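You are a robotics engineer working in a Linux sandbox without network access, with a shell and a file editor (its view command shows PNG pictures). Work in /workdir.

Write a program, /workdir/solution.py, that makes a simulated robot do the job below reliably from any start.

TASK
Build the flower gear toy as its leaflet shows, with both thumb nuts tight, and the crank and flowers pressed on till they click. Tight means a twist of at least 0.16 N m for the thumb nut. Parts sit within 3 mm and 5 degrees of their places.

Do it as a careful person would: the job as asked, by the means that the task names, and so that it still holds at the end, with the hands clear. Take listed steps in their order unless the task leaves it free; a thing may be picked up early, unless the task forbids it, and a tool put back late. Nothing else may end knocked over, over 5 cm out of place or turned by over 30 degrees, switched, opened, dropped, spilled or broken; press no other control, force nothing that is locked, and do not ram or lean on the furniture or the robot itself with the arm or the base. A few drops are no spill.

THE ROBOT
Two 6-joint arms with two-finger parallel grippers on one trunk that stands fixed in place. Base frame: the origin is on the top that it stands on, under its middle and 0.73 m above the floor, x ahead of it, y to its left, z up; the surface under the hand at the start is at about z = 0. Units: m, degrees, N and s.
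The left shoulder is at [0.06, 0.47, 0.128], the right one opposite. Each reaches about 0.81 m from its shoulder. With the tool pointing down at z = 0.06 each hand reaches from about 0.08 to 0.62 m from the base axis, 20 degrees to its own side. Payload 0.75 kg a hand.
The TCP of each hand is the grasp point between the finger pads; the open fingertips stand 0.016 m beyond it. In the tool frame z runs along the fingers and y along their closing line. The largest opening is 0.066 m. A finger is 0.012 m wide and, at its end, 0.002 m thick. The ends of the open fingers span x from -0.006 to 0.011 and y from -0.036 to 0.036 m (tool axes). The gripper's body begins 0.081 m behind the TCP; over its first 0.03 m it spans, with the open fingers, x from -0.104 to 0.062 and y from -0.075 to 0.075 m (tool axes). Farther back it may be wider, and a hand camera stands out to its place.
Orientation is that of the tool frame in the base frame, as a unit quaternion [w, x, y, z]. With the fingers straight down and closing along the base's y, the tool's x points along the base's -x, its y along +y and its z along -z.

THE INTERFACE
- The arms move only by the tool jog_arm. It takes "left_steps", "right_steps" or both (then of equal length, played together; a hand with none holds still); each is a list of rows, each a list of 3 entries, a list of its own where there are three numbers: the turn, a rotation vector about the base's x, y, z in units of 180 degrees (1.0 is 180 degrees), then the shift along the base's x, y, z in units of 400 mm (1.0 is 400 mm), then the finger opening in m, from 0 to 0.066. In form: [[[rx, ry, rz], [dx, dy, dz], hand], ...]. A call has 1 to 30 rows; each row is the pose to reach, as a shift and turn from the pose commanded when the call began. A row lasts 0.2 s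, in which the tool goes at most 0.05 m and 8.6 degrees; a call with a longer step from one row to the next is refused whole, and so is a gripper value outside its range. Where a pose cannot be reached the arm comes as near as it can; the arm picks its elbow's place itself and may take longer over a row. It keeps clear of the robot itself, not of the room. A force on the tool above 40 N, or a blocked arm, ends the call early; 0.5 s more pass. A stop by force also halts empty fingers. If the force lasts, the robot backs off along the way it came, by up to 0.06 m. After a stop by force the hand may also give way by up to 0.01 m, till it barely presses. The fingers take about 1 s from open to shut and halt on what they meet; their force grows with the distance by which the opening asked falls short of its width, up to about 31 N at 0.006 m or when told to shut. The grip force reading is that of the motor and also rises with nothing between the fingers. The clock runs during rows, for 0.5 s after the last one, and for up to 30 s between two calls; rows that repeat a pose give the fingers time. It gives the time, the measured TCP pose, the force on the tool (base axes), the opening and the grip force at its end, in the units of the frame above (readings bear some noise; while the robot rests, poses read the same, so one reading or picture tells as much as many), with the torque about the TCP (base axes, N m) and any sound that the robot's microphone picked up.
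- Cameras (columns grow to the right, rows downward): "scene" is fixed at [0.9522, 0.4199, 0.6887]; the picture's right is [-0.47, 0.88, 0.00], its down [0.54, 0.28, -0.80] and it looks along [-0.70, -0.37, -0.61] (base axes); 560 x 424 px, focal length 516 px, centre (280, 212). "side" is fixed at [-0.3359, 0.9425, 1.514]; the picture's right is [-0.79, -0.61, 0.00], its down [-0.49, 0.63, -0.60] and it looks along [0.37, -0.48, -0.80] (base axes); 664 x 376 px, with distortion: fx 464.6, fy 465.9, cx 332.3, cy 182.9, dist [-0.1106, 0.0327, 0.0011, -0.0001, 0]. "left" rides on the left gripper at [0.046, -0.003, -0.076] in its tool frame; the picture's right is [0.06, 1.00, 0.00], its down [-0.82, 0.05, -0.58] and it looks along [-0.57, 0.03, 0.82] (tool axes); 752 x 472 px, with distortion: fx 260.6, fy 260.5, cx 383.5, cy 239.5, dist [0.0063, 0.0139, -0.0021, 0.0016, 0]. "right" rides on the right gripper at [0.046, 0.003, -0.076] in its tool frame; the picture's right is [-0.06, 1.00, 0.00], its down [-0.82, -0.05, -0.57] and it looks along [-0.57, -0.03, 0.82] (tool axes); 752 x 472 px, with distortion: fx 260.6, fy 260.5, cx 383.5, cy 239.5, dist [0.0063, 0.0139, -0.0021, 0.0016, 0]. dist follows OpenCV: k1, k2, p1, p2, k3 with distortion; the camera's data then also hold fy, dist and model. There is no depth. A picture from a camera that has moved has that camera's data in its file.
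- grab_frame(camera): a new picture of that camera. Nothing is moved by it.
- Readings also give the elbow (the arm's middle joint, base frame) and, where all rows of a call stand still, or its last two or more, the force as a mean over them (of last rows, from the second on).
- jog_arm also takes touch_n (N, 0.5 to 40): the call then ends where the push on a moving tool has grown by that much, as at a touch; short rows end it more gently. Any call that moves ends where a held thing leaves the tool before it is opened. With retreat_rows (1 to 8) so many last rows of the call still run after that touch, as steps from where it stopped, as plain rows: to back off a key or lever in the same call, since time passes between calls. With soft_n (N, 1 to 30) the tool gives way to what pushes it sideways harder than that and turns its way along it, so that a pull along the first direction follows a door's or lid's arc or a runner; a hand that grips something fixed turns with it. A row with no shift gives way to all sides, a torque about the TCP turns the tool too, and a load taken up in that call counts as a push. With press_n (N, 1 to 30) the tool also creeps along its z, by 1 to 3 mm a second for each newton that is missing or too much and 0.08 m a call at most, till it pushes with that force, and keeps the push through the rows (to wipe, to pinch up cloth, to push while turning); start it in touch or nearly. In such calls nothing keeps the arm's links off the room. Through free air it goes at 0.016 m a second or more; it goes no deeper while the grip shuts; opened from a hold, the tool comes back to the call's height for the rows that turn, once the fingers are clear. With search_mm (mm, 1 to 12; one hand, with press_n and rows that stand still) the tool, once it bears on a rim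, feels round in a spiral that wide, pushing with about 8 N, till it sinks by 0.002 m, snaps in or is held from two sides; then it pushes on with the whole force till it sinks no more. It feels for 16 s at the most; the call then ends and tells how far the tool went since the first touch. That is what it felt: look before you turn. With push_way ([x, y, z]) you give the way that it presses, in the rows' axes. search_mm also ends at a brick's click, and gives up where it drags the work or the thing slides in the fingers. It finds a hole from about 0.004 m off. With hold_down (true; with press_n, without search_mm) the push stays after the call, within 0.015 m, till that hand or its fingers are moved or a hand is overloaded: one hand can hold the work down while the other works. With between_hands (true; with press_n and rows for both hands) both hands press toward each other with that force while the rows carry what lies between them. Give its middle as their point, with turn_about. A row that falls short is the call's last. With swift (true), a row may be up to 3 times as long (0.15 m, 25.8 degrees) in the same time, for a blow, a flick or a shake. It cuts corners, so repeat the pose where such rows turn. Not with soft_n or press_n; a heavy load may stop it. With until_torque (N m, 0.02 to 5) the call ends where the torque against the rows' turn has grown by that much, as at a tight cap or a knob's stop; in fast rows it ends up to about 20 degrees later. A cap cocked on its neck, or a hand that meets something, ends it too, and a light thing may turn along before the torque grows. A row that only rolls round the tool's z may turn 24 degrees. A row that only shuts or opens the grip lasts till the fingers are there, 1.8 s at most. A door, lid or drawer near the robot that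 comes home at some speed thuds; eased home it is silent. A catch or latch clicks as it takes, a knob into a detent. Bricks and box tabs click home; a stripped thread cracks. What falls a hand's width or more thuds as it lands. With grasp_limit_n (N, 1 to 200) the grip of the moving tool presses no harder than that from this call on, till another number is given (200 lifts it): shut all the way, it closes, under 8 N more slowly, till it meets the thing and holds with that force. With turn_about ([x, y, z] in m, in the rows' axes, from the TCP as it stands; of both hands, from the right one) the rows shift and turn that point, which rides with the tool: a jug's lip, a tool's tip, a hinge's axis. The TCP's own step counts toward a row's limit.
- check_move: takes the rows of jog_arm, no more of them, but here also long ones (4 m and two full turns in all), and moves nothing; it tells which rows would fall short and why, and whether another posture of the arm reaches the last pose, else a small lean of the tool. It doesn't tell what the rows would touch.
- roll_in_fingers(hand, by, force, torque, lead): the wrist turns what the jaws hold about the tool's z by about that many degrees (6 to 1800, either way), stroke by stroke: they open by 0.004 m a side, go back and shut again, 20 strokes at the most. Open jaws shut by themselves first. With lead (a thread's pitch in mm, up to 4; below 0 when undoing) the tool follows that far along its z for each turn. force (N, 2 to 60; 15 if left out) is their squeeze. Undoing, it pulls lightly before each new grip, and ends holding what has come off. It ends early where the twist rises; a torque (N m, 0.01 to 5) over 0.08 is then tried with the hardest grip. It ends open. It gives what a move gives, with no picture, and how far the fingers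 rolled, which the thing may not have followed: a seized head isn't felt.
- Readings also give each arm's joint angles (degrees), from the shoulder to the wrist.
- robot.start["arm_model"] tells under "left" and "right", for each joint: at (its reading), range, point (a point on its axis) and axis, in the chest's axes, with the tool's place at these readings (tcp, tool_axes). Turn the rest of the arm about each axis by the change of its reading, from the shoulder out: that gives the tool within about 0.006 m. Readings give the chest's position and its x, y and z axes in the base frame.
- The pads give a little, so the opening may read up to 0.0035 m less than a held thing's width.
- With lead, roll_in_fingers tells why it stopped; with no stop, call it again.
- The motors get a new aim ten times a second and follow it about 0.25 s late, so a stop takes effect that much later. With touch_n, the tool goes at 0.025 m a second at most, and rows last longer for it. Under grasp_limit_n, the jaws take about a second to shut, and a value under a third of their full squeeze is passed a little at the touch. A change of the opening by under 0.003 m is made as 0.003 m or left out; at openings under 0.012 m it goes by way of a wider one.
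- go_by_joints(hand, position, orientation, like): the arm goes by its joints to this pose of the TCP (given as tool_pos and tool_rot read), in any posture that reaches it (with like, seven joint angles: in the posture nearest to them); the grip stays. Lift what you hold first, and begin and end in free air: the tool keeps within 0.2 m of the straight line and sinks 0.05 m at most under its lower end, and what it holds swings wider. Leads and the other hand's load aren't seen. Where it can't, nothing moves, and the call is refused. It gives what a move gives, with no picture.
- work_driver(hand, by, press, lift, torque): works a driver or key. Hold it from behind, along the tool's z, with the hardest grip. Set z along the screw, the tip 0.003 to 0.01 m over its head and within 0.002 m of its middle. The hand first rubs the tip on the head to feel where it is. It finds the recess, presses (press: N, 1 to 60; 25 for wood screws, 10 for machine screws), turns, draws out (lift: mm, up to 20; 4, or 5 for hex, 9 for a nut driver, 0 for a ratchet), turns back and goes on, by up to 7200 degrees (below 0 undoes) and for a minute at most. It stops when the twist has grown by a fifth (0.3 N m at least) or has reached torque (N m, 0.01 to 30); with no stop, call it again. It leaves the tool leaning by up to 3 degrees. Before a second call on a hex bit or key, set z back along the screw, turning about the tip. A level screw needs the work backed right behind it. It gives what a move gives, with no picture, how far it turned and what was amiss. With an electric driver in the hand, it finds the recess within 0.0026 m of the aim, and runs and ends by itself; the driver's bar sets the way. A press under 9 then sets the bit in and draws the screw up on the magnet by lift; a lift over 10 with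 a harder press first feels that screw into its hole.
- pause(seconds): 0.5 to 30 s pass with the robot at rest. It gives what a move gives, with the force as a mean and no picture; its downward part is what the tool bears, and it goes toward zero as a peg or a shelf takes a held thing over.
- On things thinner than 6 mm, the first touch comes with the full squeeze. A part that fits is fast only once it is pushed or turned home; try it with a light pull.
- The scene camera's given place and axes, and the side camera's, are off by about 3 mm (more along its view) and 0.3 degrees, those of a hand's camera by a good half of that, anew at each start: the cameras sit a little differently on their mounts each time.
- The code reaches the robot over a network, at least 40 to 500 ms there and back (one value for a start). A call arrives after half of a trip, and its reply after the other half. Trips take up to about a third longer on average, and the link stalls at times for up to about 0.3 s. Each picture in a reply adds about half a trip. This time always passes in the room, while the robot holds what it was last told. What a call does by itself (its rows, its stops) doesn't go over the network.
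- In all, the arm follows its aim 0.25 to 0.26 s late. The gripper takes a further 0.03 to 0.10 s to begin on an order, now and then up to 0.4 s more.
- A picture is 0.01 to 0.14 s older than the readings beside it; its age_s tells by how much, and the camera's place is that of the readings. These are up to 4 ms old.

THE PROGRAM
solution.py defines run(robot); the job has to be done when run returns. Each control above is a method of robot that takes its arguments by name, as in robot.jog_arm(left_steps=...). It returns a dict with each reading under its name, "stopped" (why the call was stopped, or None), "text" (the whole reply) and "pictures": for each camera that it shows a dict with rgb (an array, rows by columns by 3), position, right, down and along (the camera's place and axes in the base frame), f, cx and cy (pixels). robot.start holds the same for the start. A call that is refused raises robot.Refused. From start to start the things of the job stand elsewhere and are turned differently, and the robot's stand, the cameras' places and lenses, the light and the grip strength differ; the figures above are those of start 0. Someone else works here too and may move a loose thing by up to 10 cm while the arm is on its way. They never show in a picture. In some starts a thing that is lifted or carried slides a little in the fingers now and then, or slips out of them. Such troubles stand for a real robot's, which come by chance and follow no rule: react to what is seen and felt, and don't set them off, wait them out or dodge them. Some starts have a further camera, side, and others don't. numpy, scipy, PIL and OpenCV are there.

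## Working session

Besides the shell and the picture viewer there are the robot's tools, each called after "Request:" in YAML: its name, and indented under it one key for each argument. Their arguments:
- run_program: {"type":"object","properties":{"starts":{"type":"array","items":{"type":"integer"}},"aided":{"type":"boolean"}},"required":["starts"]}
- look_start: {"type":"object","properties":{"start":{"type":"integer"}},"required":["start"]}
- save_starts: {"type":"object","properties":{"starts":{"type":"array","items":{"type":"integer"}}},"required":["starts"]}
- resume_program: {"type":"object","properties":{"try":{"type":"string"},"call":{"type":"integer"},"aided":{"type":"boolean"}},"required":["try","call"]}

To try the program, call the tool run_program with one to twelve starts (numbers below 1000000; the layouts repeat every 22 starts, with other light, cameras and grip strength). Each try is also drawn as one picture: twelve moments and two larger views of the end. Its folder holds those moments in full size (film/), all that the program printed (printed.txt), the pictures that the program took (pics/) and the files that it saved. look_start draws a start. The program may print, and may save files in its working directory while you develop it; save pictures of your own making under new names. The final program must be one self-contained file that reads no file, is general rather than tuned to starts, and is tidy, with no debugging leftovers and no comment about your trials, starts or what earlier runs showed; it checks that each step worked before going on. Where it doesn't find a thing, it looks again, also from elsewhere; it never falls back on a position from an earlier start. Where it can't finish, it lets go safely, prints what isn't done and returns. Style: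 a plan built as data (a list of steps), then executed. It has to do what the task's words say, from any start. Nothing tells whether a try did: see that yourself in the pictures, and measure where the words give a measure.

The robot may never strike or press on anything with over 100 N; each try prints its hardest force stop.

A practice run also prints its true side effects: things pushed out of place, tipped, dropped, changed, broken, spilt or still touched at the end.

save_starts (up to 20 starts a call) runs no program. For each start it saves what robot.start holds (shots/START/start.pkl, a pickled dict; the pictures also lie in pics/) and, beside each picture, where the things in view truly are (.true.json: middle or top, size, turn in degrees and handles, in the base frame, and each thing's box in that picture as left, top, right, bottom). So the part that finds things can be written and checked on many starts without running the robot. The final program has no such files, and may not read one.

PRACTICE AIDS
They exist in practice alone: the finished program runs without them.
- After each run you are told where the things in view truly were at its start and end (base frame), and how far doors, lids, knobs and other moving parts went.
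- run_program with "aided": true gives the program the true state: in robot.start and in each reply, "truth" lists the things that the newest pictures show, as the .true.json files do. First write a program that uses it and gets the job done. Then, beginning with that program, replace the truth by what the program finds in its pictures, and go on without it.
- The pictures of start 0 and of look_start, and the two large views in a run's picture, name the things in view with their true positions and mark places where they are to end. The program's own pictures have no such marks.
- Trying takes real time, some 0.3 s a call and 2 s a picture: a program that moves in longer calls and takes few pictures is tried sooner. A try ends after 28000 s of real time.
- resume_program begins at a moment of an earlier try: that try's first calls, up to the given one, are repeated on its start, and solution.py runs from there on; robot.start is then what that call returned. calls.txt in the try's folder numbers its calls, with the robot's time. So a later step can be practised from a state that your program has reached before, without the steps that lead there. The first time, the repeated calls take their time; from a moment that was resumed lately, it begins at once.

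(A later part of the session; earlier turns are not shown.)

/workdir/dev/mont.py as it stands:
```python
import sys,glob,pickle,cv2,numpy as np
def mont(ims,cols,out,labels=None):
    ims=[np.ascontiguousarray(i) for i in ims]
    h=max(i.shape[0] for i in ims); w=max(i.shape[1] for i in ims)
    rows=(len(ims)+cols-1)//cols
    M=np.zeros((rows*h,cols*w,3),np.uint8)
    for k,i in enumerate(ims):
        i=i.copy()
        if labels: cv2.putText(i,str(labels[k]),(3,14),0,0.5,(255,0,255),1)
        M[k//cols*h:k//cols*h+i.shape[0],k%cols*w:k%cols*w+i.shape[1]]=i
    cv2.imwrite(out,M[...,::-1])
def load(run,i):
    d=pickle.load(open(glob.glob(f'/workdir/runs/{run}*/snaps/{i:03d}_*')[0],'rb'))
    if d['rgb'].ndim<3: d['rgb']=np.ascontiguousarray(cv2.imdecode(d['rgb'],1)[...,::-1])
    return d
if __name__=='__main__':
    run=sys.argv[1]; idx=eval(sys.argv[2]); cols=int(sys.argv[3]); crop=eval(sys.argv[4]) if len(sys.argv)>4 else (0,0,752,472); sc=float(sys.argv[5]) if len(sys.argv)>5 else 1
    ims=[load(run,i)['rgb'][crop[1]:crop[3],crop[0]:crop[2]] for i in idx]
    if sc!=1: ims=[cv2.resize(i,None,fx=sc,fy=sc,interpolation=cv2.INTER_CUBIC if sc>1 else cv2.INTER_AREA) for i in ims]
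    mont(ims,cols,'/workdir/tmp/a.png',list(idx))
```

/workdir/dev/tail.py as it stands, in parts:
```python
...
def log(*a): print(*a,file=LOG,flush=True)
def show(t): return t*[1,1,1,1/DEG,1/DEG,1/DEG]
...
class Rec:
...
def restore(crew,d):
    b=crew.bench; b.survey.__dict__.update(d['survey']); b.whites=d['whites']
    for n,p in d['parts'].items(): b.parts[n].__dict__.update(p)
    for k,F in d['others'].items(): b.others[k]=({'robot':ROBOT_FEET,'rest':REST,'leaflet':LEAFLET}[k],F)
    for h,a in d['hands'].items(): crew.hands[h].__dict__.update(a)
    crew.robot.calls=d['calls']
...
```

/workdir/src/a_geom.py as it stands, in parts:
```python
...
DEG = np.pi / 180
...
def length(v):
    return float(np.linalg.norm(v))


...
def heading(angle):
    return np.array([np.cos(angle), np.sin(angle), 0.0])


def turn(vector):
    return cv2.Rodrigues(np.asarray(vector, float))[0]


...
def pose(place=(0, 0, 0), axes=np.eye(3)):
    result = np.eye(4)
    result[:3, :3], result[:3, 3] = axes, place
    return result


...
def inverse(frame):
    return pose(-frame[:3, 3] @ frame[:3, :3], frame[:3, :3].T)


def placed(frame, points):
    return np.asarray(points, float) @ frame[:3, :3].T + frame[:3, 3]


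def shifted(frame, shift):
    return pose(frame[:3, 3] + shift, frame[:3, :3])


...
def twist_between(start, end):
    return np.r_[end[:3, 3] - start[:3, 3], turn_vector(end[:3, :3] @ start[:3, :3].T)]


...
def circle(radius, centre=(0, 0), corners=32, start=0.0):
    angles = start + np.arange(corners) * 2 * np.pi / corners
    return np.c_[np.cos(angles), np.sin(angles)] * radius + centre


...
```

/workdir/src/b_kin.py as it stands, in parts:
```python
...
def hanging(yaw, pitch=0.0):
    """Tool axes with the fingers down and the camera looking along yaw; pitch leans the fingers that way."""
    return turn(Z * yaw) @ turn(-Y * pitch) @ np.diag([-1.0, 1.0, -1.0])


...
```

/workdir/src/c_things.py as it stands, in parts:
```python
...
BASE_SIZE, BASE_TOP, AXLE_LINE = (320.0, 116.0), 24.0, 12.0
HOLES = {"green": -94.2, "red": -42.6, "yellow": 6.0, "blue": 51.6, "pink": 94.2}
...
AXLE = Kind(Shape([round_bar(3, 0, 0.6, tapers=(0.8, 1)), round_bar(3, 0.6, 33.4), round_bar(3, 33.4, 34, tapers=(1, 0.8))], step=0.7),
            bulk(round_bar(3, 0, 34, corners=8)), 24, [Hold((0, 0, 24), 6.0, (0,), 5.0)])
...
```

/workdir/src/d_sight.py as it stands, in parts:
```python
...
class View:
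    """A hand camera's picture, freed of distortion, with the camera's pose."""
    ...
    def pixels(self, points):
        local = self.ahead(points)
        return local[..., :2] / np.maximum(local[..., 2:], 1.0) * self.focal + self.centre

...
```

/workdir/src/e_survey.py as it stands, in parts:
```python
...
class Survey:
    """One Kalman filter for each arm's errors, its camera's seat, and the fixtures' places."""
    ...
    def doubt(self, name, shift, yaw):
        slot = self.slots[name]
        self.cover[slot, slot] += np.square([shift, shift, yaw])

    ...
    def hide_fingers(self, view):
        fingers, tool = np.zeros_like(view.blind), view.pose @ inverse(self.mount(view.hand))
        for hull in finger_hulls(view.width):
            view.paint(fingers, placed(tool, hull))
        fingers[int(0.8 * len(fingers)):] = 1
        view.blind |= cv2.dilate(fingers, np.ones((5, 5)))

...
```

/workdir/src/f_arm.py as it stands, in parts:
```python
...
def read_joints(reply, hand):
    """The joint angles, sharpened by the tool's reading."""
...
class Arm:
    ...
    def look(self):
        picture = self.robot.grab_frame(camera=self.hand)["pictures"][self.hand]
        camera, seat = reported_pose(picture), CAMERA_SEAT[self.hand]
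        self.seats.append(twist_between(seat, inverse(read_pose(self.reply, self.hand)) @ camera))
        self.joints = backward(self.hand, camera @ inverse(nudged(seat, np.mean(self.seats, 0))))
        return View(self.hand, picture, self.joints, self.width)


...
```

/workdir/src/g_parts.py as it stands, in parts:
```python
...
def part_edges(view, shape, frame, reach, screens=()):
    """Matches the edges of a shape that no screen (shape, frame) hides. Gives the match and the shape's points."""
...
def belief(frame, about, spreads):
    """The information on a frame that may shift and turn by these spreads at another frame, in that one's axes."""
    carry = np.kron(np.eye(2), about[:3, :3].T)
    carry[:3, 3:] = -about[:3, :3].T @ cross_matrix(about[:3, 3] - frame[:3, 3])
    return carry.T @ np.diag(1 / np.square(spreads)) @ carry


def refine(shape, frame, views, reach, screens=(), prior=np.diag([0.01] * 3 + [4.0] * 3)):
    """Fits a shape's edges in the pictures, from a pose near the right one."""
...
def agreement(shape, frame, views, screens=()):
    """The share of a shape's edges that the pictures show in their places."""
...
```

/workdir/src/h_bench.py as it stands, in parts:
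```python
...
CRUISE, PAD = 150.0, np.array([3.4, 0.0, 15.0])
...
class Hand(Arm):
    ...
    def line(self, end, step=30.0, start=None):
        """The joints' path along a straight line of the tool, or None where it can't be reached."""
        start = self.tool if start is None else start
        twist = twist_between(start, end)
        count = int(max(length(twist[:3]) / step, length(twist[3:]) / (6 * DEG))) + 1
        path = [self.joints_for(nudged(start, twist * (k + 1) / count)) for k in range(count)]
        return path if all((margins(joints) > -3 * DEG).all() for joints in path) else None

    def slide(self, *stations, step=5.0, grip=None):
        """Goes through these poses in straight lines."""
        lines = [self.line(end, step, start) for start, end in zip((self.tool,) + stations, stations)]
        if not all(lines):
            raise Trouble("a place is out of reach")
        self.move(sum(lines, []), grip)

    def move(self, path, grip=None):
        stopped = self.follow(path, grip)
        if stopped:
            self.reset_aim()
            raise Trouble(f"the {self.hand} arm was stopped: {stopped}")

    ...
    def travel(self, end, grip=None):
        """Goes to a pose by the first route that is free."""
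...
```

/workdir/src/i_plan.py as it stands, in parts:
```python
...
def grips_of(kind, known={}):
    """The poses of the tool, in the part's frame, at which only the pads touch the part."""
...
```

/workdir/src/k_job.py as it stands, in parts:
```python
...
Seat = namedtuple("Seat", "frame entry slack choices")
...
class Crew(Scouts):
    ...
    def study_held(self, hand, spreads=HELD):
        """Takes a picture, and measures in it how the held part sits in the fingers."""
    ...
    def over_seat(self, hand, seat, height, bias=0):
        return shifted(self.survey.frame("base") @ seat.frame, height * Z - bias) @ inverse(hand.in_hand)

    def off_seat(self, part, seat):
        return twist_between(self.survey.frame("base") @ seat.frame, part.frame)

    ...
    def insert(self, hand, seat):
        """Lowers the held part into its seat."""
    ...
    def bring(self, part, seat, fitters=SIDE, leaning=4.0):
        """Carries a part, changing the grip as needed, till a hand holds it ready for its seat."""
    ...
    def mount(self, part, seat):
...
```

```bash
cd /workdir && grep -v "  look" runs/017_start2/log.txt | cut -c1-190 | head -120; grep RESULT runs/017_start2/log.txt | sort | uniq -c; tail -1 runs/017_start2/log.txt
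```

```text
  plan 4.0 1 legs, checks 2
 leg left hold 6.0 from [205.96 360.85   5.  ] tilt0 yaw-39 to [295.33 -30.53  10.  ] tilt0 yaw-59 (19.0, 14.0)
  grasp [ 0.42  0.04  0.49  0.01  0.32 -0.04] width 4.6 6.0
trial 0 mode 1 bias [-1.3  -0.09] hover [-2.94  2.41 15.07  0.47  0.22  0.12] snap 3 base [283.26 -24.8  -89.48]
    peck [-0.44  0.11  7.69  0.06  0.07  0.23] [1.3, -5.0, 3.2]
  RESULT 1 1.3 True direct
    down [-0.68  0.   -0.74  0.08  0.12  0.21] [1.4, -4.5, 8.9]
trial 1 mode 2 bias [ 1.24 -0.4 ] hover [ 1.82  0.17 19.31 -0.12 -0.18  0.05] snap 6 base [283.21 -24.4  -89.45]
    peck [ 1.08  0.16 13.07 -0.   -0.04  0.16] [-2.2, 5.3, 10.1]
    wiggle [-1.11  1.9   3.89  0.58  0.5   0.18] [3.4, -7.9, 3.2]
  RESULT 2 1.3 True search
    down [-1.04  1.77 -1.04  0.43  0.43  0.16] [5.4, -12.0, 11.2]
trial 2 mode 1 bias [1.23 1.57] hover [ 0.91  1.69 19.46 -0.23  0.17  0.2 ] snap 9 base [282.29 -22.37 -89.34]
    peck [ 1.69  0.8  14.15 -0.62 -0.19 -0.03] [2.8, -8.0, 14.8]
   >> 117 jog_arm the left tool went since the first touch: [-0.0012, 0.0038, -0.0018]
  felt 16.80000000000001 None [[-0.0012, 0.0038, -0.0018]] [ 0.4   4.62 12.23 -0.46 -0.33 -1.09]
  RESULT 1 2.0 False search
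trial 3 mode 2 bias [ 1.89 -0.64] hover [ 1.5  -0.21 19.06  0.14  0.07  0.06] snap 12 base [282.14 -22.3  -89.38]
    peck [ 2.07 -1.68 11.98 -0.14 -0.06  0.07] [4.5, -9.6, 12.7]
    wiggle [ 0.92  0.95 11.72  0.36  0.02 -0.3 ] [0.9, -3.1, 9.3]
    wiggle [ 0.81  1.37 10.64  0.44  0.15 -0.26] [-4.1, 9.1, 5.6]
  RESULT 2 2.0 False search
trial 4 mode 1 bias [-0.49  1.2 ] hover [-0.81  1.84 18.95 -0.07 -0.1  -0.03] snap 15 base [282.21 -22.32 -89.36]
    peck [-0.96  1.79 10.88 -0.    0.01  0.02] [0.7, -1.9, 10.3]
   >> 135 jog_arm the left tool went since the first touch: [-0.0004, 0.0015, -0.0056] | stopped in row 3 (left hand): it sank and bears again, or is held from two sides; the commanded pose 
  felt 9.199999999999989 stopped in row 3 (left hand): it sank and bears again, or is held from two sides; the commanded pose is now the measured one [[-0.0004, 0.0015, -0.0056]] [-1.06  2.8
  RESULT 1 1.3 True search
    down [ 0.21  0.93  2.43 -1.44 -0.87 -0.13] [3.0, -5.1, 9.5]
trial 5 mode 2 bias [-1.15  0.6 ] hover [-0.53  1.53 19.47 -0.04 -0.19  0.22] snap 18 base [282.23 -22.37 -89.33]
    peck [-1.85  0.6   7.44  0.16  0.05 -0.11] [1.1, -2.7, 4.1]
  RESULT 2 1.3 True direct
    down [-2.03  0.39  0.62  0.03  0.02 -0.14] [1.6, -4.1, 9.7]
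trial 6 mode 1 bias [ 0.93 -1.77] hover [-0.12 -0.36 16.51  0.21  0.2   0.09] snap 21 base [282.28 -22.38 -89.33]
    peck [ 0.83 -1.35  7.07  0.28  0.23  0.1 ] [-0.2, 0.0, 2.8]
  RESULT 1 2.0 True direct
    down [ 0.94 -1.55  0.92  0.19  0.1   0.05] [0.6, -1.2, 11.0]
trial 7 mode 2 bias [-1.68  1.08] hover [-1.95  1.09 18.46 -0.11 -0.08 -0.22] snap 24 base [282.23 -22.41 -89.35]
    peck [-2.68  1.78  6.65  0.2   0.19  0.03] [0.5, 0.6, 2.7]
  RESULT 2 2.0 True direct
    down [-2.58  1.51 -0.48  0.01  0.11  0.12] [3.6, -10.3, 11.0]
trial 8 mode 1 bias [-1.24 -0.4 ] hover [-1.79 -0.53 19.26 -0.23 -0.13  0.06] snap 27 base [282.17 -22.37 -89.36]
    peck [-2.05  0.26  4.45  0.19  0.2  -0.08] [-4.6, 9.6, -0.9]
  RESULT 1 1.3 True direct
    down [-1.95  0.06  0.96 -0.01  0.13 -0.06] [2.2, -5.5, 10.4]
trial 9 mode 2 bias [1.28 0.22] hover [ 1.7   0.77 16.66  0.06 -0.22 -0.13] snap 30 base [282.2  -22.39 -89.35]
    peck [ 1.06  0.26  8.36  0.17 -0.01 -0.17] [1.4, -3.5, 3.6]
  RESULT 2 1.3 True direct
    down [ 1.41 -0.    0.82  0.1  -0.04 -0.13] [2.4, -5.3, 9.9]
trial 10 mode 1 bias [ 0.04 -2.  ] hover [ 0.02 -1.17 18.46  0.06 -0.06  0.44] snap 33 base [282.23 -22.39 -89.35]
    peck [ 0.35 -1.96  8.15 -0.23 -0.19  0.1 ] [1.1, -3.0, 3.2]
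  RESULT 1 2.0 True direct
    down [ 0.48 -2.34  1.9  -0.3  -0.24  0.04] [1.5, -3.1, 12.4]
trial 11 mode 2 bias [-1.94 -0.47] hover [-2.21  0.15 18.36 -0.26 -0.17 -0.16] snap 36 base [282.22 -22.38 -89.36]
    peck [-2.53  0.27  5.68  0.07  0.    0.29] [-2.4, 6.2, 0.9]
  RESULT 2 2.0 True direct
    down [-2.6   0.71 -0.02  0.03 -0.09  0.48] [2.5, -4.4, 10.2]
trial 12 mode 1 bias [-0.62  1.14] hover [-2.13  3.34 14.3   0.62  0.25  0.1 ] snap 39 base [282.27 -22.45 -89.33]
    peck [-0.51  0.84  7.43  0.04 -0.02  0.07] [1.5, -3.9, 3.7]
  RESULT 1 1.3 True direct
    down [-0.52  0.55  0.22 -0.11 -0.08  0.09] [2.7, -5.2, 8.7]
trial 13 mode 2 bias [ 0.31 -1.26] hover [-0.52 -0.76 16.24  0.13  0.11 -0.04] snap 42 base [282.24 -22.44 -89.34]
    peck [ 0.15 -1.58  8.16 -0.02 -0.   -0.05] [0.5, -3.4, 4.1]
  RESULT 2 1.3 True direct
    down [-0.62 -2.33 -1.24 -0.07 -0.04 -0.2 ] [1.6, -3.4, 4.7]
trial 14 mode 1 bias [-0.65  1.89] hover [-1.    3.73 19.61  0.14  0.02  0.09] snap 45 base [282.27 -22.43 -89.33]
    peck [-1.18  1.83  7.59  0.   -0.08 -0.14] [0.8, -2.4, 3.1]
  RESULT 1 2.0 True direct
    down [-1.55  2.37 -2.95  0.16 -0.01 -0.12] [0.0, -0.4, 3.0]
trial 15 mode 2 bias [-1.91  0.58] hover [-1.28  0.49 19.4  -0.28 -0.22  0.05] snap 48 base [282.27 -22.48 -89.33]
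    peck [-2.82  0.07  7.92 -0.03 -0.01  0.13] [0.9, -2.4, 4.2]
  RESULT 2 2.0 True direct
    down [-3.14  0.16 -2.52  0.06  0.06  0.08] [0.1, -0.6, 3.6]
trial 16 mode 1 bias [0.87 0.97] hover [ 0.24  0.77 19.21 -0.28  0.01  0.03] snap 51 base [282.3  -22.45 -89.33]
    peck [ 1.12  2.57  4.57  0.42 -0.02 -0.03] [-3.7, 8.4, 1.0]
  RESULT 1 1.3 True direct
    down [ 0.99  2.44 -1.99  0.36 -0.04 -0.02] [1.9, -3.0, 3.0]
trial 17 mode 2 bias [-1.07  0.74] hover [-1.68  0.81 19.05 -0.19  0.01  0.01] snap 54 base [282.3  -22.46 -89.33]
    peck [-1.68  0.93  6.52  0.09  0.12 -0.04] [-0.6, 0.6, 3.0]
  RESULT 2 1.3 True direct
    down [-1.42  1.17 -2.53  0.15  0.09 -0.01] [-0.3, 0.2, 3.6]
trial 18 mode 1 bias [0.58 1.91] hover [-0.22  2.27 19.48 -0.09  0.   -0.11] snap 57 base [282.33 -22.45 -89.32]
    peck [ 0.21  1.78  7.59 -0.06  0.01 -0.12] [0.5, -2.2, 2.8]
  RESULT 1 2.0 True direct
    down [ 0.64  0.95 -1.94 -0.15 -0.05 -0.07] [1.6, -3.4, 3.5]
trial 19 mode 2 bias [-0.15  1.99] hover [-0.68  2.28 18.46  0.12  0.04 -0.06] snap 60 base [282.31 -22.49 -89.32]
    peck [-0.6   2.09  7.35  0.11  0.03 -0.09] [0.1, -1.0, 4.3]
  RESULT 2 2.0 True direct
    down [-0.41  2.06 -1.02  0.01  0.02 -0.02] [-1.8, 2.7, 5.4]
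trial 20 mode 1 bias [-0.  -1.3] hover [-1.3  -0.53 17.82 -0.1   0.07 -0.1 ] snap 63 base [281.81 -22.59 -89.44]
    peck [-0.78 -1.79  7.97 -0.11  0.06 -0.14] [1.8, -3.0, 2.9]
  RESULT 1 1.3 True direct
    down [-0.72 -2.06 -1.33 -0.15  0.05 -0.19] [1.2, -2.8, 4.3]
trial 21 mode 2 bias [-0.25  1.28] hover [-0.95  1.11 21.23 -0.25 -0.1   0.16] snap 66 base [282.28 -22.47 -89.33]
    peck [-0.24  1.47  6.83 -0.1   0.12  0.12] [-1.1, 2.4, 1.8]
  RESULT 2 1.3 True direct
    down [-0.16  1.58 -1.41 -0.16  0.04  0.15] [0.3, -4.0, 3.4]
trial 22 mode 1 bias [-1.99  0.19] hover [-1.75  0.19 22.   -0.12 -0.17  0.08] snap 69 base [282.28 -22.44 -89.35]
    peck [-2.75  0.52  6.89  0.19  0.07  0.15] [1.3, -4.8, 3.7]
  RESULT 1 2.0 True direct
    down [-2.85  0.54 -1.64  0.01  0.05  0.12] [2.3, -3.2, 2.8]
trial 23 mode 2 bias [ 1.98 -0.25] hover [ 1.35 -0.35 19.06 -0.06 -0.02 -0.11] snap 72 base [282.33 -22.47 -89.31]
    peck [ 1.71 -1.15  8.99 -0.26 -0.07 -0.14] [0.7, -2.0, 3.1]
  RESULT 2 2.0 True direct
    down [ 1.75 -1.4  -1.59 -0.27 -0.07 -0.11] [1.4, -2.7, 3.1]
time 337.8200430870056 372
      5   RESULT 1 1.3 True direct
      1   RESULT 1 1.3 True search
      1   RESULT 1 2.0 False search
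      5   RESULT 1 2.0 True direct
      5   RESULT 2 1.3 True direct
      1   RESULT 2 1.3 True search
      1   RESULT 2 2.0 False search
      5   RESULT 2 2.0 True direct
time 337.8200430870056 372
```

```bash
cd /workdir && python3 dev/mont.py 017_start2 "range(2,20)" 6 "(326,130,446,270)" 2.4
```

```text
(no output)
```

View /workdir/tmp/a.png

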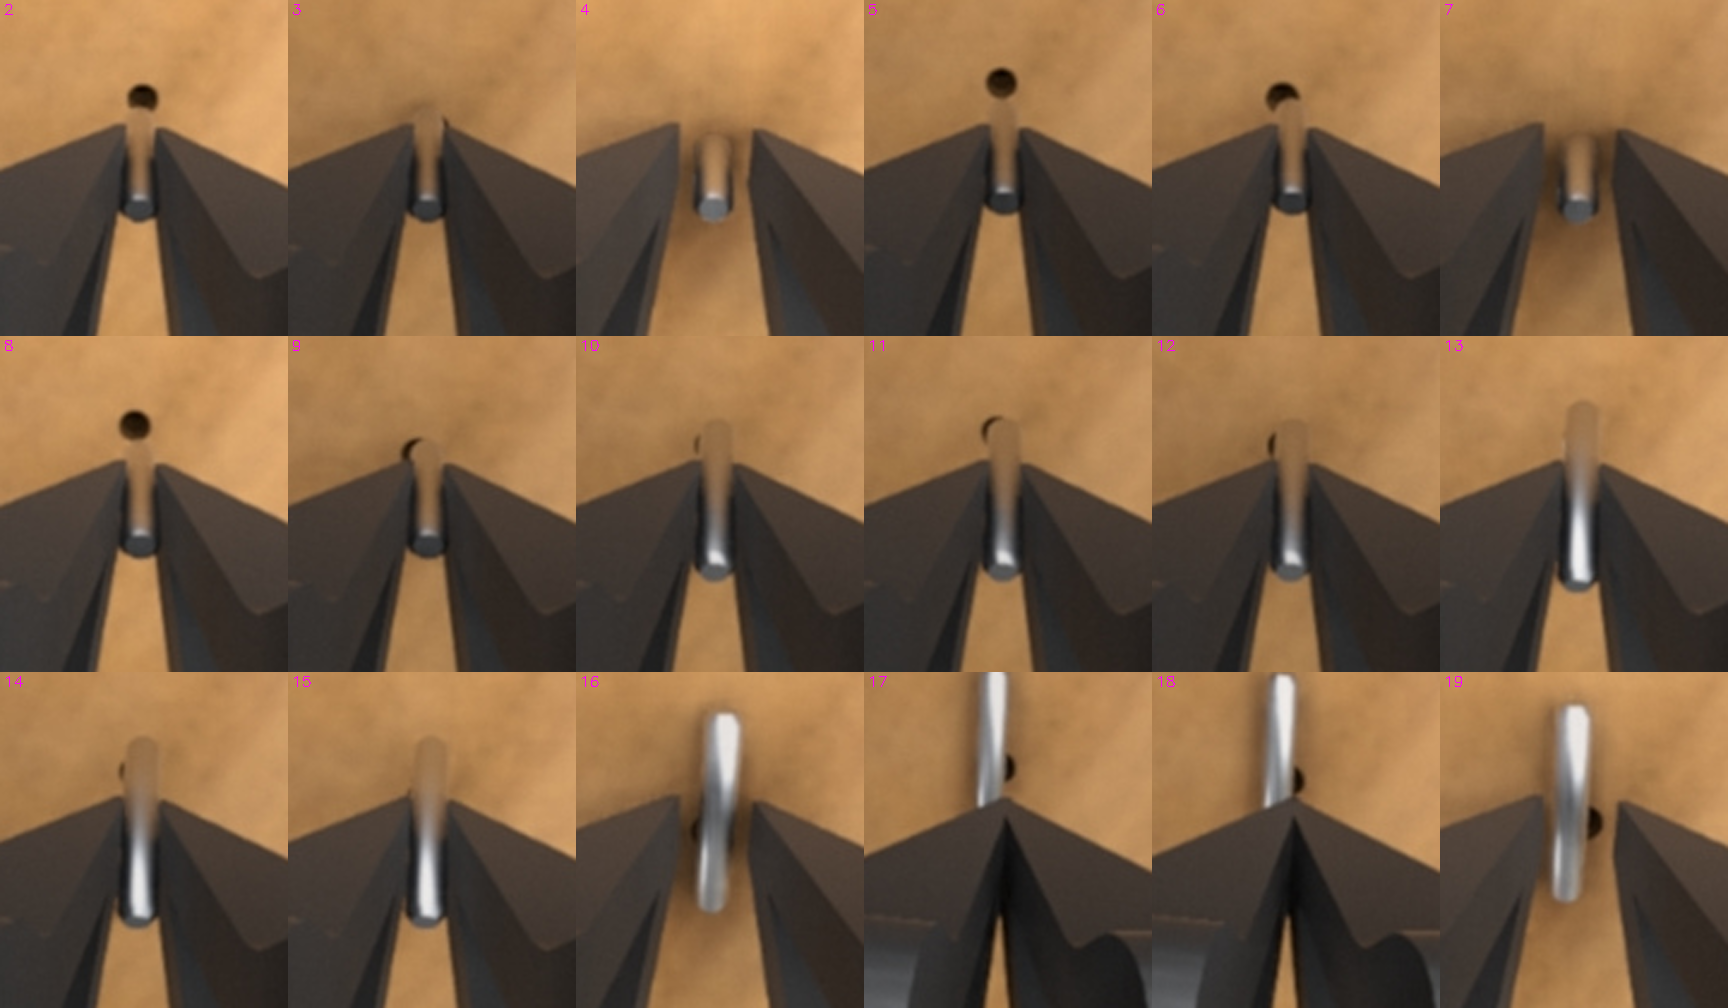

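```bash
cd /workdir && cat dev/off.py | head -40; cat > dev/t_axle.py <<'EOF'
import sys,pickle; sys.path.insert(0,'/workdir/src')
from k_job import *
from mont import load,mont
np.set_printoptions(precision=2,suppress=True,linewidth=200)
def view_of(run,i,state):
    d=load(run,i); S=Survey(); S.__dict__.update(pickle.load(open(f'/workdir/runs/{state}.pkl','rb'))['survey'])
    v=View(d['cam'],d,None,d['read'][d['cam']+'_width']*1000); v.pose=S.tool(d['cam'],read_joints(d['read'],d['cam']))@S.mount(d['cam']); 
    tool=v.pose@inverse(S.mount(d['cam'])); S.hide_fingers(v); return v,tool
if __name__=='__main__':
  ims=[]
  for run,idx,st in (('017_start2',[0,1,2,3,5,6,8,9,10,11,12,13,14,15],'014_start2/state01'),('014_start5',[30,31,34,37,38,52,53,54,57,61],'014_start5/state01')):
    for i in idx:
        v,tool=view_of(run,i,st)
        if v.width>10: continue
        g=[g for g in grips_of(AXLE) if abs(g.tool[2,2]+np.cos((0 if i<47 else 10 if i<56 else 20)*DEG))<1e-3 and g.tool[0,2]**2+g.tool[1,2]**2<1e-6 or False]
        pitch=(0 if i<47 else 10 if i<56 else 20)*DEG
        axes=hanging(-np.pi/2,pitch); gt=pose(np.array((0,0,24))-axes@(PAD-5*Z),axes); F0=tool@inverse(gt); about=tool@pose(PAD-4*Z)
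        res=[]
        for sw in np.arange(-16,33,4):
            F=about@pose(axes=turn(Y*sw*DEG))@inverse(about)@F0
            F=refine(AXLE.shape,F,[v],2.5,(),belief(F,about,np.r_[0.4,0.3,0.6,1*DEG,3*DEG,1*DEG]))
            res.append((agreement(AXLE.shape,F,[v]),sw,F))
        a,sw,F=max(res,key=lambda r:r[0]); t=twist_between(inverse(tool)@F0,inverse(tool)@F)
        print(run,i,'%.2f'%a,sw,t*[1,1,1,1/DEG,1/DEG,1/DEG],np.array([r[0] for r in res]))
        im=cv2.resize(v.rgb[130:270,326:446],None,fx=3,fy=3,interpolation=cv2.INTER_CUBIC); e,p=part_edges(v,AXLE.shape,F,2)
        for q,o in zip(v.pixels(placed(F,p)),e.open):
            cv2.circle(im,tuple(np.round((q-[326,130]+0.5)*3-0.5).astype(int)),1,(0,255,0) if o else (255,0,0),-1)
        ims.append(im)
  mont(ims[::2],6,'/workdir/tmp/a.png')
EOF
cd dev && python3 t_axle.py
```

```text
import sys,pickle,glob,time; sys.path[:0]=['/workdir/src','/workdir/dev']
from f_arm import *
import geo0
from mont import mont
np.set_printoptions(precision=2,suppress=True,linewidth=200)
def read_pose(r,h):
    q=r[h+'_tool_rot']; return pose(np.array(r[h+'_tool_pos'])*1000,Rotation.from_quat([*q[1:],q[0]]).as_matrix())
def mounts_of(start): return {h:inverse(read_pose(start,h))@reported_pose(start['pictures'][h]) for h in SIDE}
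def old_views(run,start):
    M=mounts_of(pickle.load(open(f'/workdir/shots/{start}/start.pkl','rb'))); V=[]
    for f in sorted(glob.glob(f'/workdir/runs/{run}_start{start}/snaps/*')):
        d=pickle.load(open(f,'rb')); h=d['cam']
        if h not in SIDE: continue
        v=View(h,d,backward(h,reported_pose(d)@inverse(M[h]),geo0.joints(d,h)[5]*DEG),d['read'][h+'_width']*1000)
        v.blind|=cv2.dilate(geo0.fingermask(h),np.ones((9,9))); v.truth=d['truth']; v.name=f[-22:]; V.append(v)
    return M,V
def dots(im,at,col=(255,0,255),sc=1):
    for p in at:
        if np.abs(p).max()<5000: cv2.circle(im,tuple(np.round(((p+.5)*sc-.5)*16).astype(int)),8,col,-1,cv2.LINE_AA,4)
def plane(v,F,ex,ey,o,xr,yr,res,grid=10,gamma=1.0):
    ex,ey,o=map(np.array,(ex,ey,o))
    A,B=np.meshgrid(np.arange(xr[0],xr[1],res),np.arange(yr[1],yr[0],-res))
    im=sampled(v.rgb,v.pixels(placed(F,o+A[...,None]*ex+B[...,None]*ey)),cv2.INTER_CUBIC)
    im=np.ascontiguousarray(np.clip(255*(im/255.)**gamma,0,255).astype(np.uint8))
    for x in np.arange(np.ceil(xr[0]/grid)*grid,xr[1],grid):
        for y in np.arange(np.ceil(yr[0]/grid)*grid,yr[1],grid):
            p=(int(round((x-xr[0])/res)),int(round((yr[1]-y)/res))); cv2.circle(im,p,1,(255,0,0) if x==0 or y==0 else (0,255,255),-1)
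            if x==0: cv2.putText(im,'%d'%y,(0,p[1]+4),0,0.4,(0,255,255))
    return im

def load_views(run):
    V=[]; D=[pickle.load(open(f,'rb')) for f in sorted(glob.glob(f'/workdir/runs/{run}/snaps/*'))]
    seat={h:nudged(CAMERA_SEAT[h],np.mean([twist_between(CAMERA_SEAT[h],inverse(read_pose(d['read'],h))@reported_pose(d)) for d in D if d['cam']==h] or [np.zeros(6)],0)) for h in SIDE}
    for i,d in enumerate(D):
        h=d['cam']
        v=View(h,d,backward(h,reported_pose(d)@inverse(seat[h]),geo0.joints(d,h)[5]*DEG),d['read'][h+'_width']*1000)
        v.truth=d['truth']; v.tag=d.get('tag',''); v.i=i; v.blind0=v.blind.copy(); V.append(v)
    return V,seat
def calibrate(run,verbose=False):
    V,seat=load_views(run); S=Survey()
017_start2 1 0.53 -8 [-2.53  0.28  0.51 -0.29 -7.91 -0.03] [0.24 0.26 0.53 0.33 0.35 0.51 0.52 0.29 0.29 0.1  0.1  0.06 0.07]
017_start2 2 0.55 8 [ 2.33  0.52 -0.35 -0.72  6.47  0.07] [0.29 0.26 0.5  0.35 0.38 0.55 0.55 0.3  0.31 0.12 0.12 0.08 0.08]
017_start2 3 0.29 -8 [-3.09  0.04  0.33  0.12 -8.99  0.  ] [0.25 0.26 0.29 0.17 0.26 0.21 0.19 0.23 0.24 0.06 0.06 0.01 0.04]
017_start2 5 0.32 12 [ 5.42 -0.47 -0.35  0.79 13.21 -0.08] [0.2  0.02 0.12 0.28 0.31 0.23 0.28 0.32 0.32 0.27 0.09 0.08 0.1 ]
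017_start2 6 0.48 0 [-0.48  0.03 -0.12  0.25 -0.81  0.  ] [0.25 0.02 0.07 0.47 0.48 0.37 0.27 0.13 0.09 0.05 0.06 0.07 0.06]
017_start2 8 0.53 8 [ 4.16 -0.87 -0.31  1.97 10.62 -0.19] [0.3  0.28 0.3  0.21 0.21 0.28 0.53 0.53 0.52 0.13 0.12 0.06 0.07]
017_start2 9 0.30 -4 [-1.58  0.01 -0.27 -0.06 -3.48  0.  ] [0.26 0.28 0.28 0.3  0.22 0.25 0.27 0.27 0.28 0.11 0.09 0.03 0.05]
017_start2 10 0.46 4 [ 2.5   0.11  0.26 -0.18  5.45 -0.01] [0.05 0.07 0.14 0.29 0.35 0.46 0.42 0.44 0.21 0.13 0.13 0.11 0.1 ]
017_start2 11 0.47 4 [ 2.55  0.05  0.2  -0.04  5.65 -0.01] [0.11 0.06 0.11 0.23 0.43 0.47 0.43 0.4  0.28 0.19 0.17 0.13 0.12]
017_start2 12 0.43 12 [ 3.19  0.01 -0.92  0.29  9.37 -0.  ] [0.1  0.09 0.07 0.33 0.35 0.41 0.39 0.43 0.2  0.14 0.14 0.11 0.11]
017_start2 13 0.47 20 [ 6.61  0.31 -0.78 -0.31 16.65  0.1 ] [0.13 0.18 0.1  0.19 0.28 0.27 0.3  0.47 0.47 0.47 0.17 0.15 0.14]
017_start2 14 0.47 12 [ 6.52  0.23 -0.79 -0.09 16.09 -0.02] [0.17 0.14 0.09 0.15 0.27 0.29 0.29 0.47 0.46 0.45 0.16 0.17 0.16]
017_start2 15 0.38 12 [ 6.55  0.34 -0.76 -0.34 16.08  0.01] [0.07 0.19 0.05 0.14 0.13 0.11 0.2  0.38 0.34 0.37 0.15 0.14 0.11]
014_start5 30 0.61 -8 [-2.63  0.04  0.41  0.17 -7.95 -0.01] [0.26 0.28 0.61 0.48 0.21 0.16 0.27 0.3  0.25 0.25 0.14 0.01 0.03]
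014_start5 31 0.66 -8 [-2.54  0.14  0.45 -0.07 -7.77 -0.02] [0.24 0.26 0.66 0.48 0.49 0.51 0.32 0.31 0.3  0.24 0.21 0.07 0.06]
014_start5 34 0.46 -8 [-2.64 -0.09  0.41  0.43 -7.99  0.01] [0.27 0.25 0.46 0.34 0.23 0.15 0.24 0.24 0.23 0.16 0.15 0.03 0.02]
014_start5 37 0.57 12 [ 4.67 -0.7   0.22  1.43 10.91 -0.15] [0.24 0.18 0.11 0.31 0.53 0.35 0.57 0.57 0.42 0.23 0.08 0.07 0.07]
014_start5 38 0.62 0 [-0.09  0.22 -0.45 -0.35  0.74  0.01] [0.24 0.22 0.42 0.44 0.62 0.62 0.3  0.29 0.12 0.12 0.08 0.07 0.07]
014_start5 52 0.42 -12 [ -5.01   0.25   0.5   -0.26 -12.74   0.02] [0.39 0.42 0.4  0.27 0.27 0.28 0.2  0.24 0.26 0.16 0.14 0.08 0.08]
014_start5 53 0.68 20 [ 9.87  0.07 -3.8   0.11 25.61 -0.14] [0.24 0.21 0.25 0.3  0.28 0.31 0.33 0.45 0.47 0.68 0.68 0.63 0.68]
014_start5 54 0.59 24 [ 9.85  0.14 -3.74 -0.1  25.83  0.02] [0.16 0.28 0.32 0.28 0.29 0.28 0.33 0.39 0.43 0.45 0.59 0.52 0.57]
014_start5 57 0.71 4 [0.37 0.12 0.54 0.14 0.67 0.07] [0.5  0.6  0.6  0.71 0.71 0.71 0.57 0.33 0.29 0.28 0.25 0.3  0.3 ]
014_start5 61 0.55 -8 [-1.9   0.36  0.56 -0.74 -4.91  0.27] [0.49 0.51 0.55 0.53 0.46 0.53 0.43 0.42 0.22 0.21 0.16 0.18 0.18]
```

View /workdir/tmp/a.png

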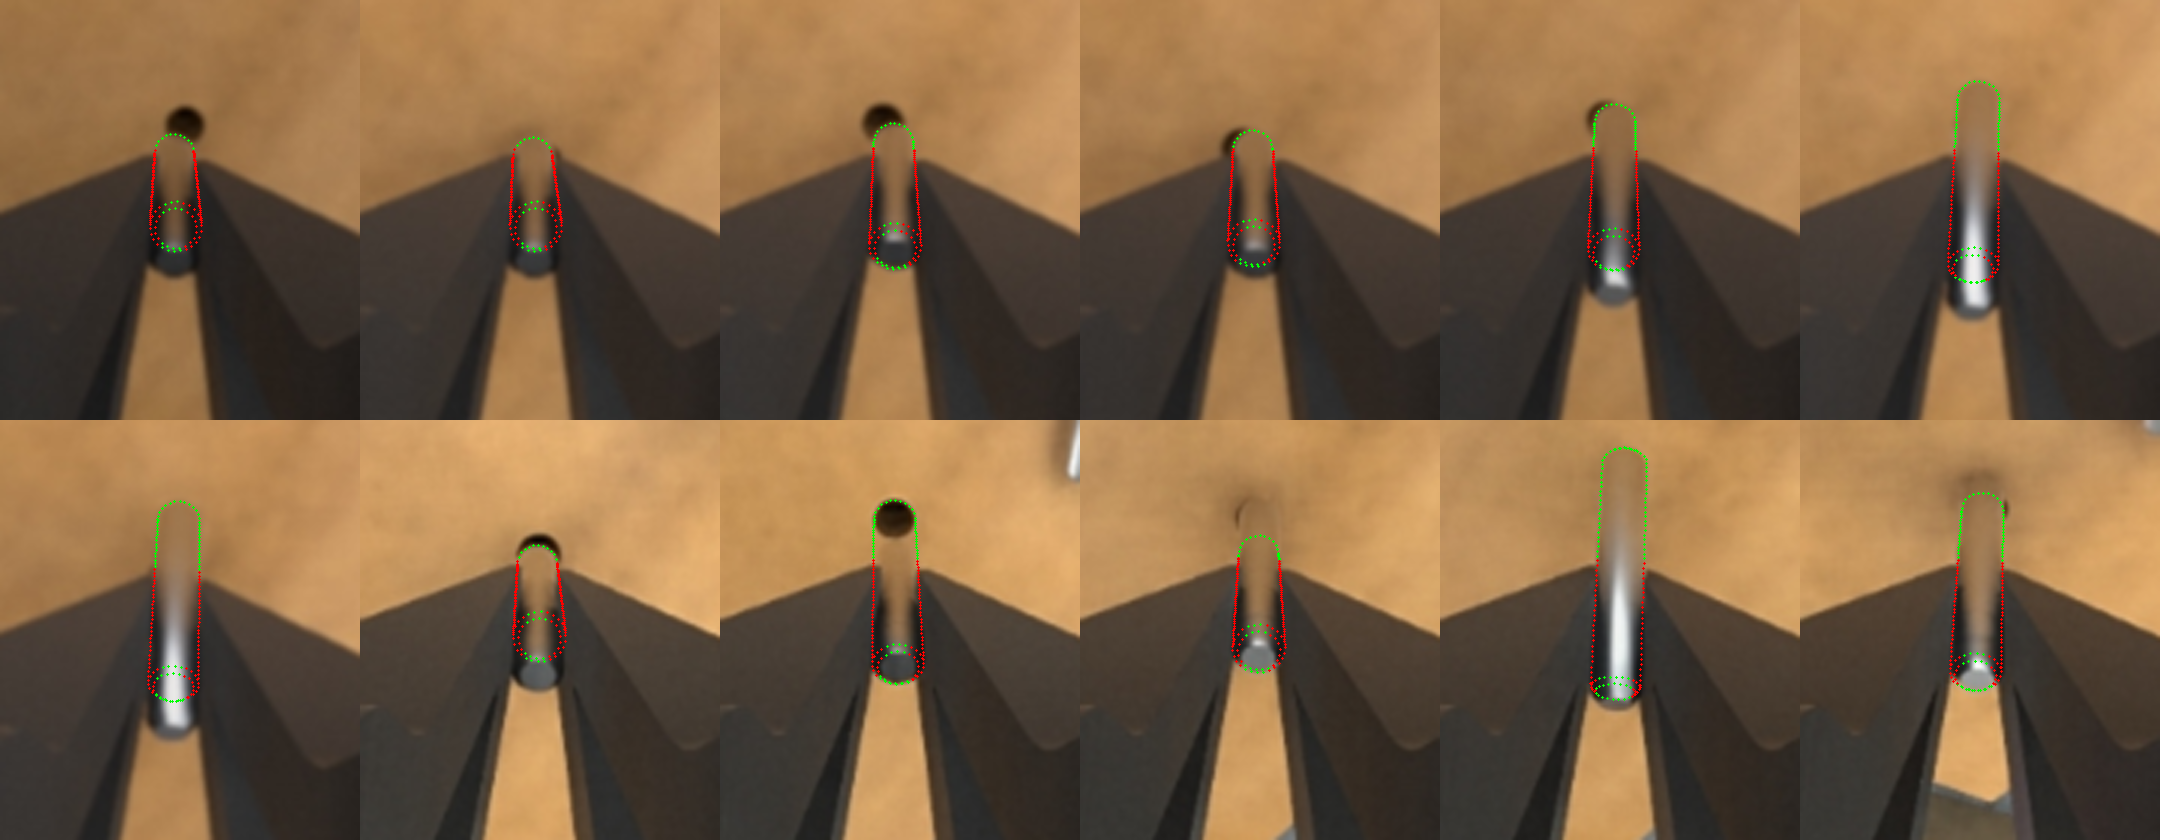

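```bash
cd /workdir && cat > dev/exp2.py <<'EOF'
def run(robot):
    global LOG
    LOG=open('log.txt','w'); robot=Rec(robot); crew=Crew(robot); t0=time.time()
    restore(crew,pickle.load(open('/workdir/runs/014_start2/state01.pkl','rb')))
    rng=np.random.default_rng(1)
    part=crew.parts['green axle']; seat=Seat(pose((HOLES['yellow'],AXLE_LINE,10)),14,2.5,24)
    hand,leg,seat=crew.bring(part,seat)
    hand.travel(crew.over_seat(hand,seat,seat.entry+16)); crew.study_held(hand)
    def off(): return crew.off_seat(part,seat)
    def say(t): log('   ',t,show(off()),hand.reply['left_force'],hand.width)
    def peck(bias,dip=5):
        path=hand.line(crew.over_seat(hand,seat,seat.entry-3,-bias),2.0)
        path+=[path[-1]+np.array([0,1,0,0,0,0])*k*dip/3/520 for k in (1,2,3)]
        hand.move(path); say('peck')
    for trial in range(8):
        bias=np.array([8.,0,0])
        hand.slide(crew.over_seat(hand,seat,seat.entry+12,-bias),step=3.0); crew.study_held(hand)
        log('flat',trial,'snap',robot.n-1); peck(bias)
        if trial==2 or trial==7: hand.slide(crew.over_seat(hand,seat,seat.entry+12,-bias),step=3.0); crew.study_held(hand)
        if trial==2: break
    for trial in range(30):
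        ang=rng.random()*6.28; bias=heading(ang)*(0.5,1.0,1.5)[trial%3]
        crew.survey.doubt('base',0.7,0.3*DEG)
        hand.slide(crew.over_seat(hand,seat,seat.entry+12,-bias),step=3.0); crew.study_held(hand)
        log('trial',trial,'bias',bias[:2],'snap',robot.n-1,'base',crew.survey.state[crew.survey.slots['base']]*[1,1,1/DEG])
        peck(bias); o=off(); inside=o[2]<seat.entry-4.5
        log('  RESULT',inside,'%.1f'%length(o[:2]),o[:3])
        if inside:
            hand.slide(shifted(hand.tool,-(off()[2]+3)*Z),step=3.0); say('down')
            hand.slide(shifted(hand.tool,24*Z),step=4.0)
    hand.look()
    log('time',time.time()-t0,robot.calls)
EOF
python3 dev/build.py exp=exp2
```

```text
1786 lines
```

Request:
resume_program:
  try: "014_start2"
  call: 79

```text
start 2: the program ran to its end; ended at 372 s after 137 calls; force stops 0; side effects: toy axle1 is still touched; picture: runs/018_start2/film.png
truly, at the start (base frame, m): gear toy base middle [0.28, -0.025, 0.027], turned -90.0 degrees; green hub gear middle [0.287, 0.243, 0.034], turned -85.0 degrees; red hub gear middle [0.39, 0.393, 0.034], turned 67.0 degrees; yellow hub gear middle [0.28, 0.356, 0.034], turned -51.0 degrees; blue hub gear middle [0.371, 0.193, 0.034], turned 33.0 degrees; pink hub gear middle [0.373, 0.295, 0.034], turned -17.0 degrees; bridge strip middle [0.4, -0.025, 0.018], turned -90.0 degrees; gift sign middle [0.235, -0.4, 0.026], turned -90.0 degrees; green crank middle [0.38, -0.179, 0.008], turned -98.0 degrees; red flower middle [0.391, -0.356, 0.028], turned -135.0 degrees; yellow flower middle [0.303, -0.438, 0.028], turned -135.0 degrees; blue flower middle [0.33, -0.375, 0.028], turned 41.0 degrees; pink flower middle [0.276,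 -0.298, 0.028], turned -90.0 degrees; thumb nut middle [0.185, -0.221, 0.007], turned -46.0 degrees; thumb nut middle [0.204, -0.329, 0.024], turned -15.0 degrees; bridge rest middle [0.4, -0.025, 0.007], turned -90.0 degrees
truly, at the end (base frame, m): gear toy base middle [0.278, -0.021, 0.027], turned -90.0 degrees; steel axle middle [0.293, -0.028, 0.041], turned -97.0 degrees; green hub gear middle [0.286, 0.243, 0.034], turned -85.0 degrees; red hub gear middle [0.39, 0.393, 0.034], turned 67.0 degrees; yellow hub gear middle [0.279, 0.356, 0.034], turned -51.0 degrees; blue hub gear middle [0.37, 0.193, 0.034], turned 33.0 degrees; pink hub gear middle [0.372, 0.295, 0.034], turned -17.0 degrees; bridge strip middle [0.4, -0.025, 0.018], turned -90.0 degrees; gift sign middle [0.235, -0.4, 0.026], turned -90.0 degrees; green crank middle [0.38, -0.179, 0.008], turned -98.0 degrees; red flower middle [0.391, -0.356, 0.028], turned -135.0 degrees; yellow flower middle [0.303, -0.438, 0.028], turned -135.0 degrees; blue flower middle [0.33, -0.375, 0.028], turned 41.0 degrees; pink flower middle [0.276, -0.298, 0.028], turned -90.0 degrees; thumb nut middle [0.185, -0.221, 0.007], turned -46.0 degrees; thumb nut middle [0.204, -0.329, 0.024], turned -15.0 degrees
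```

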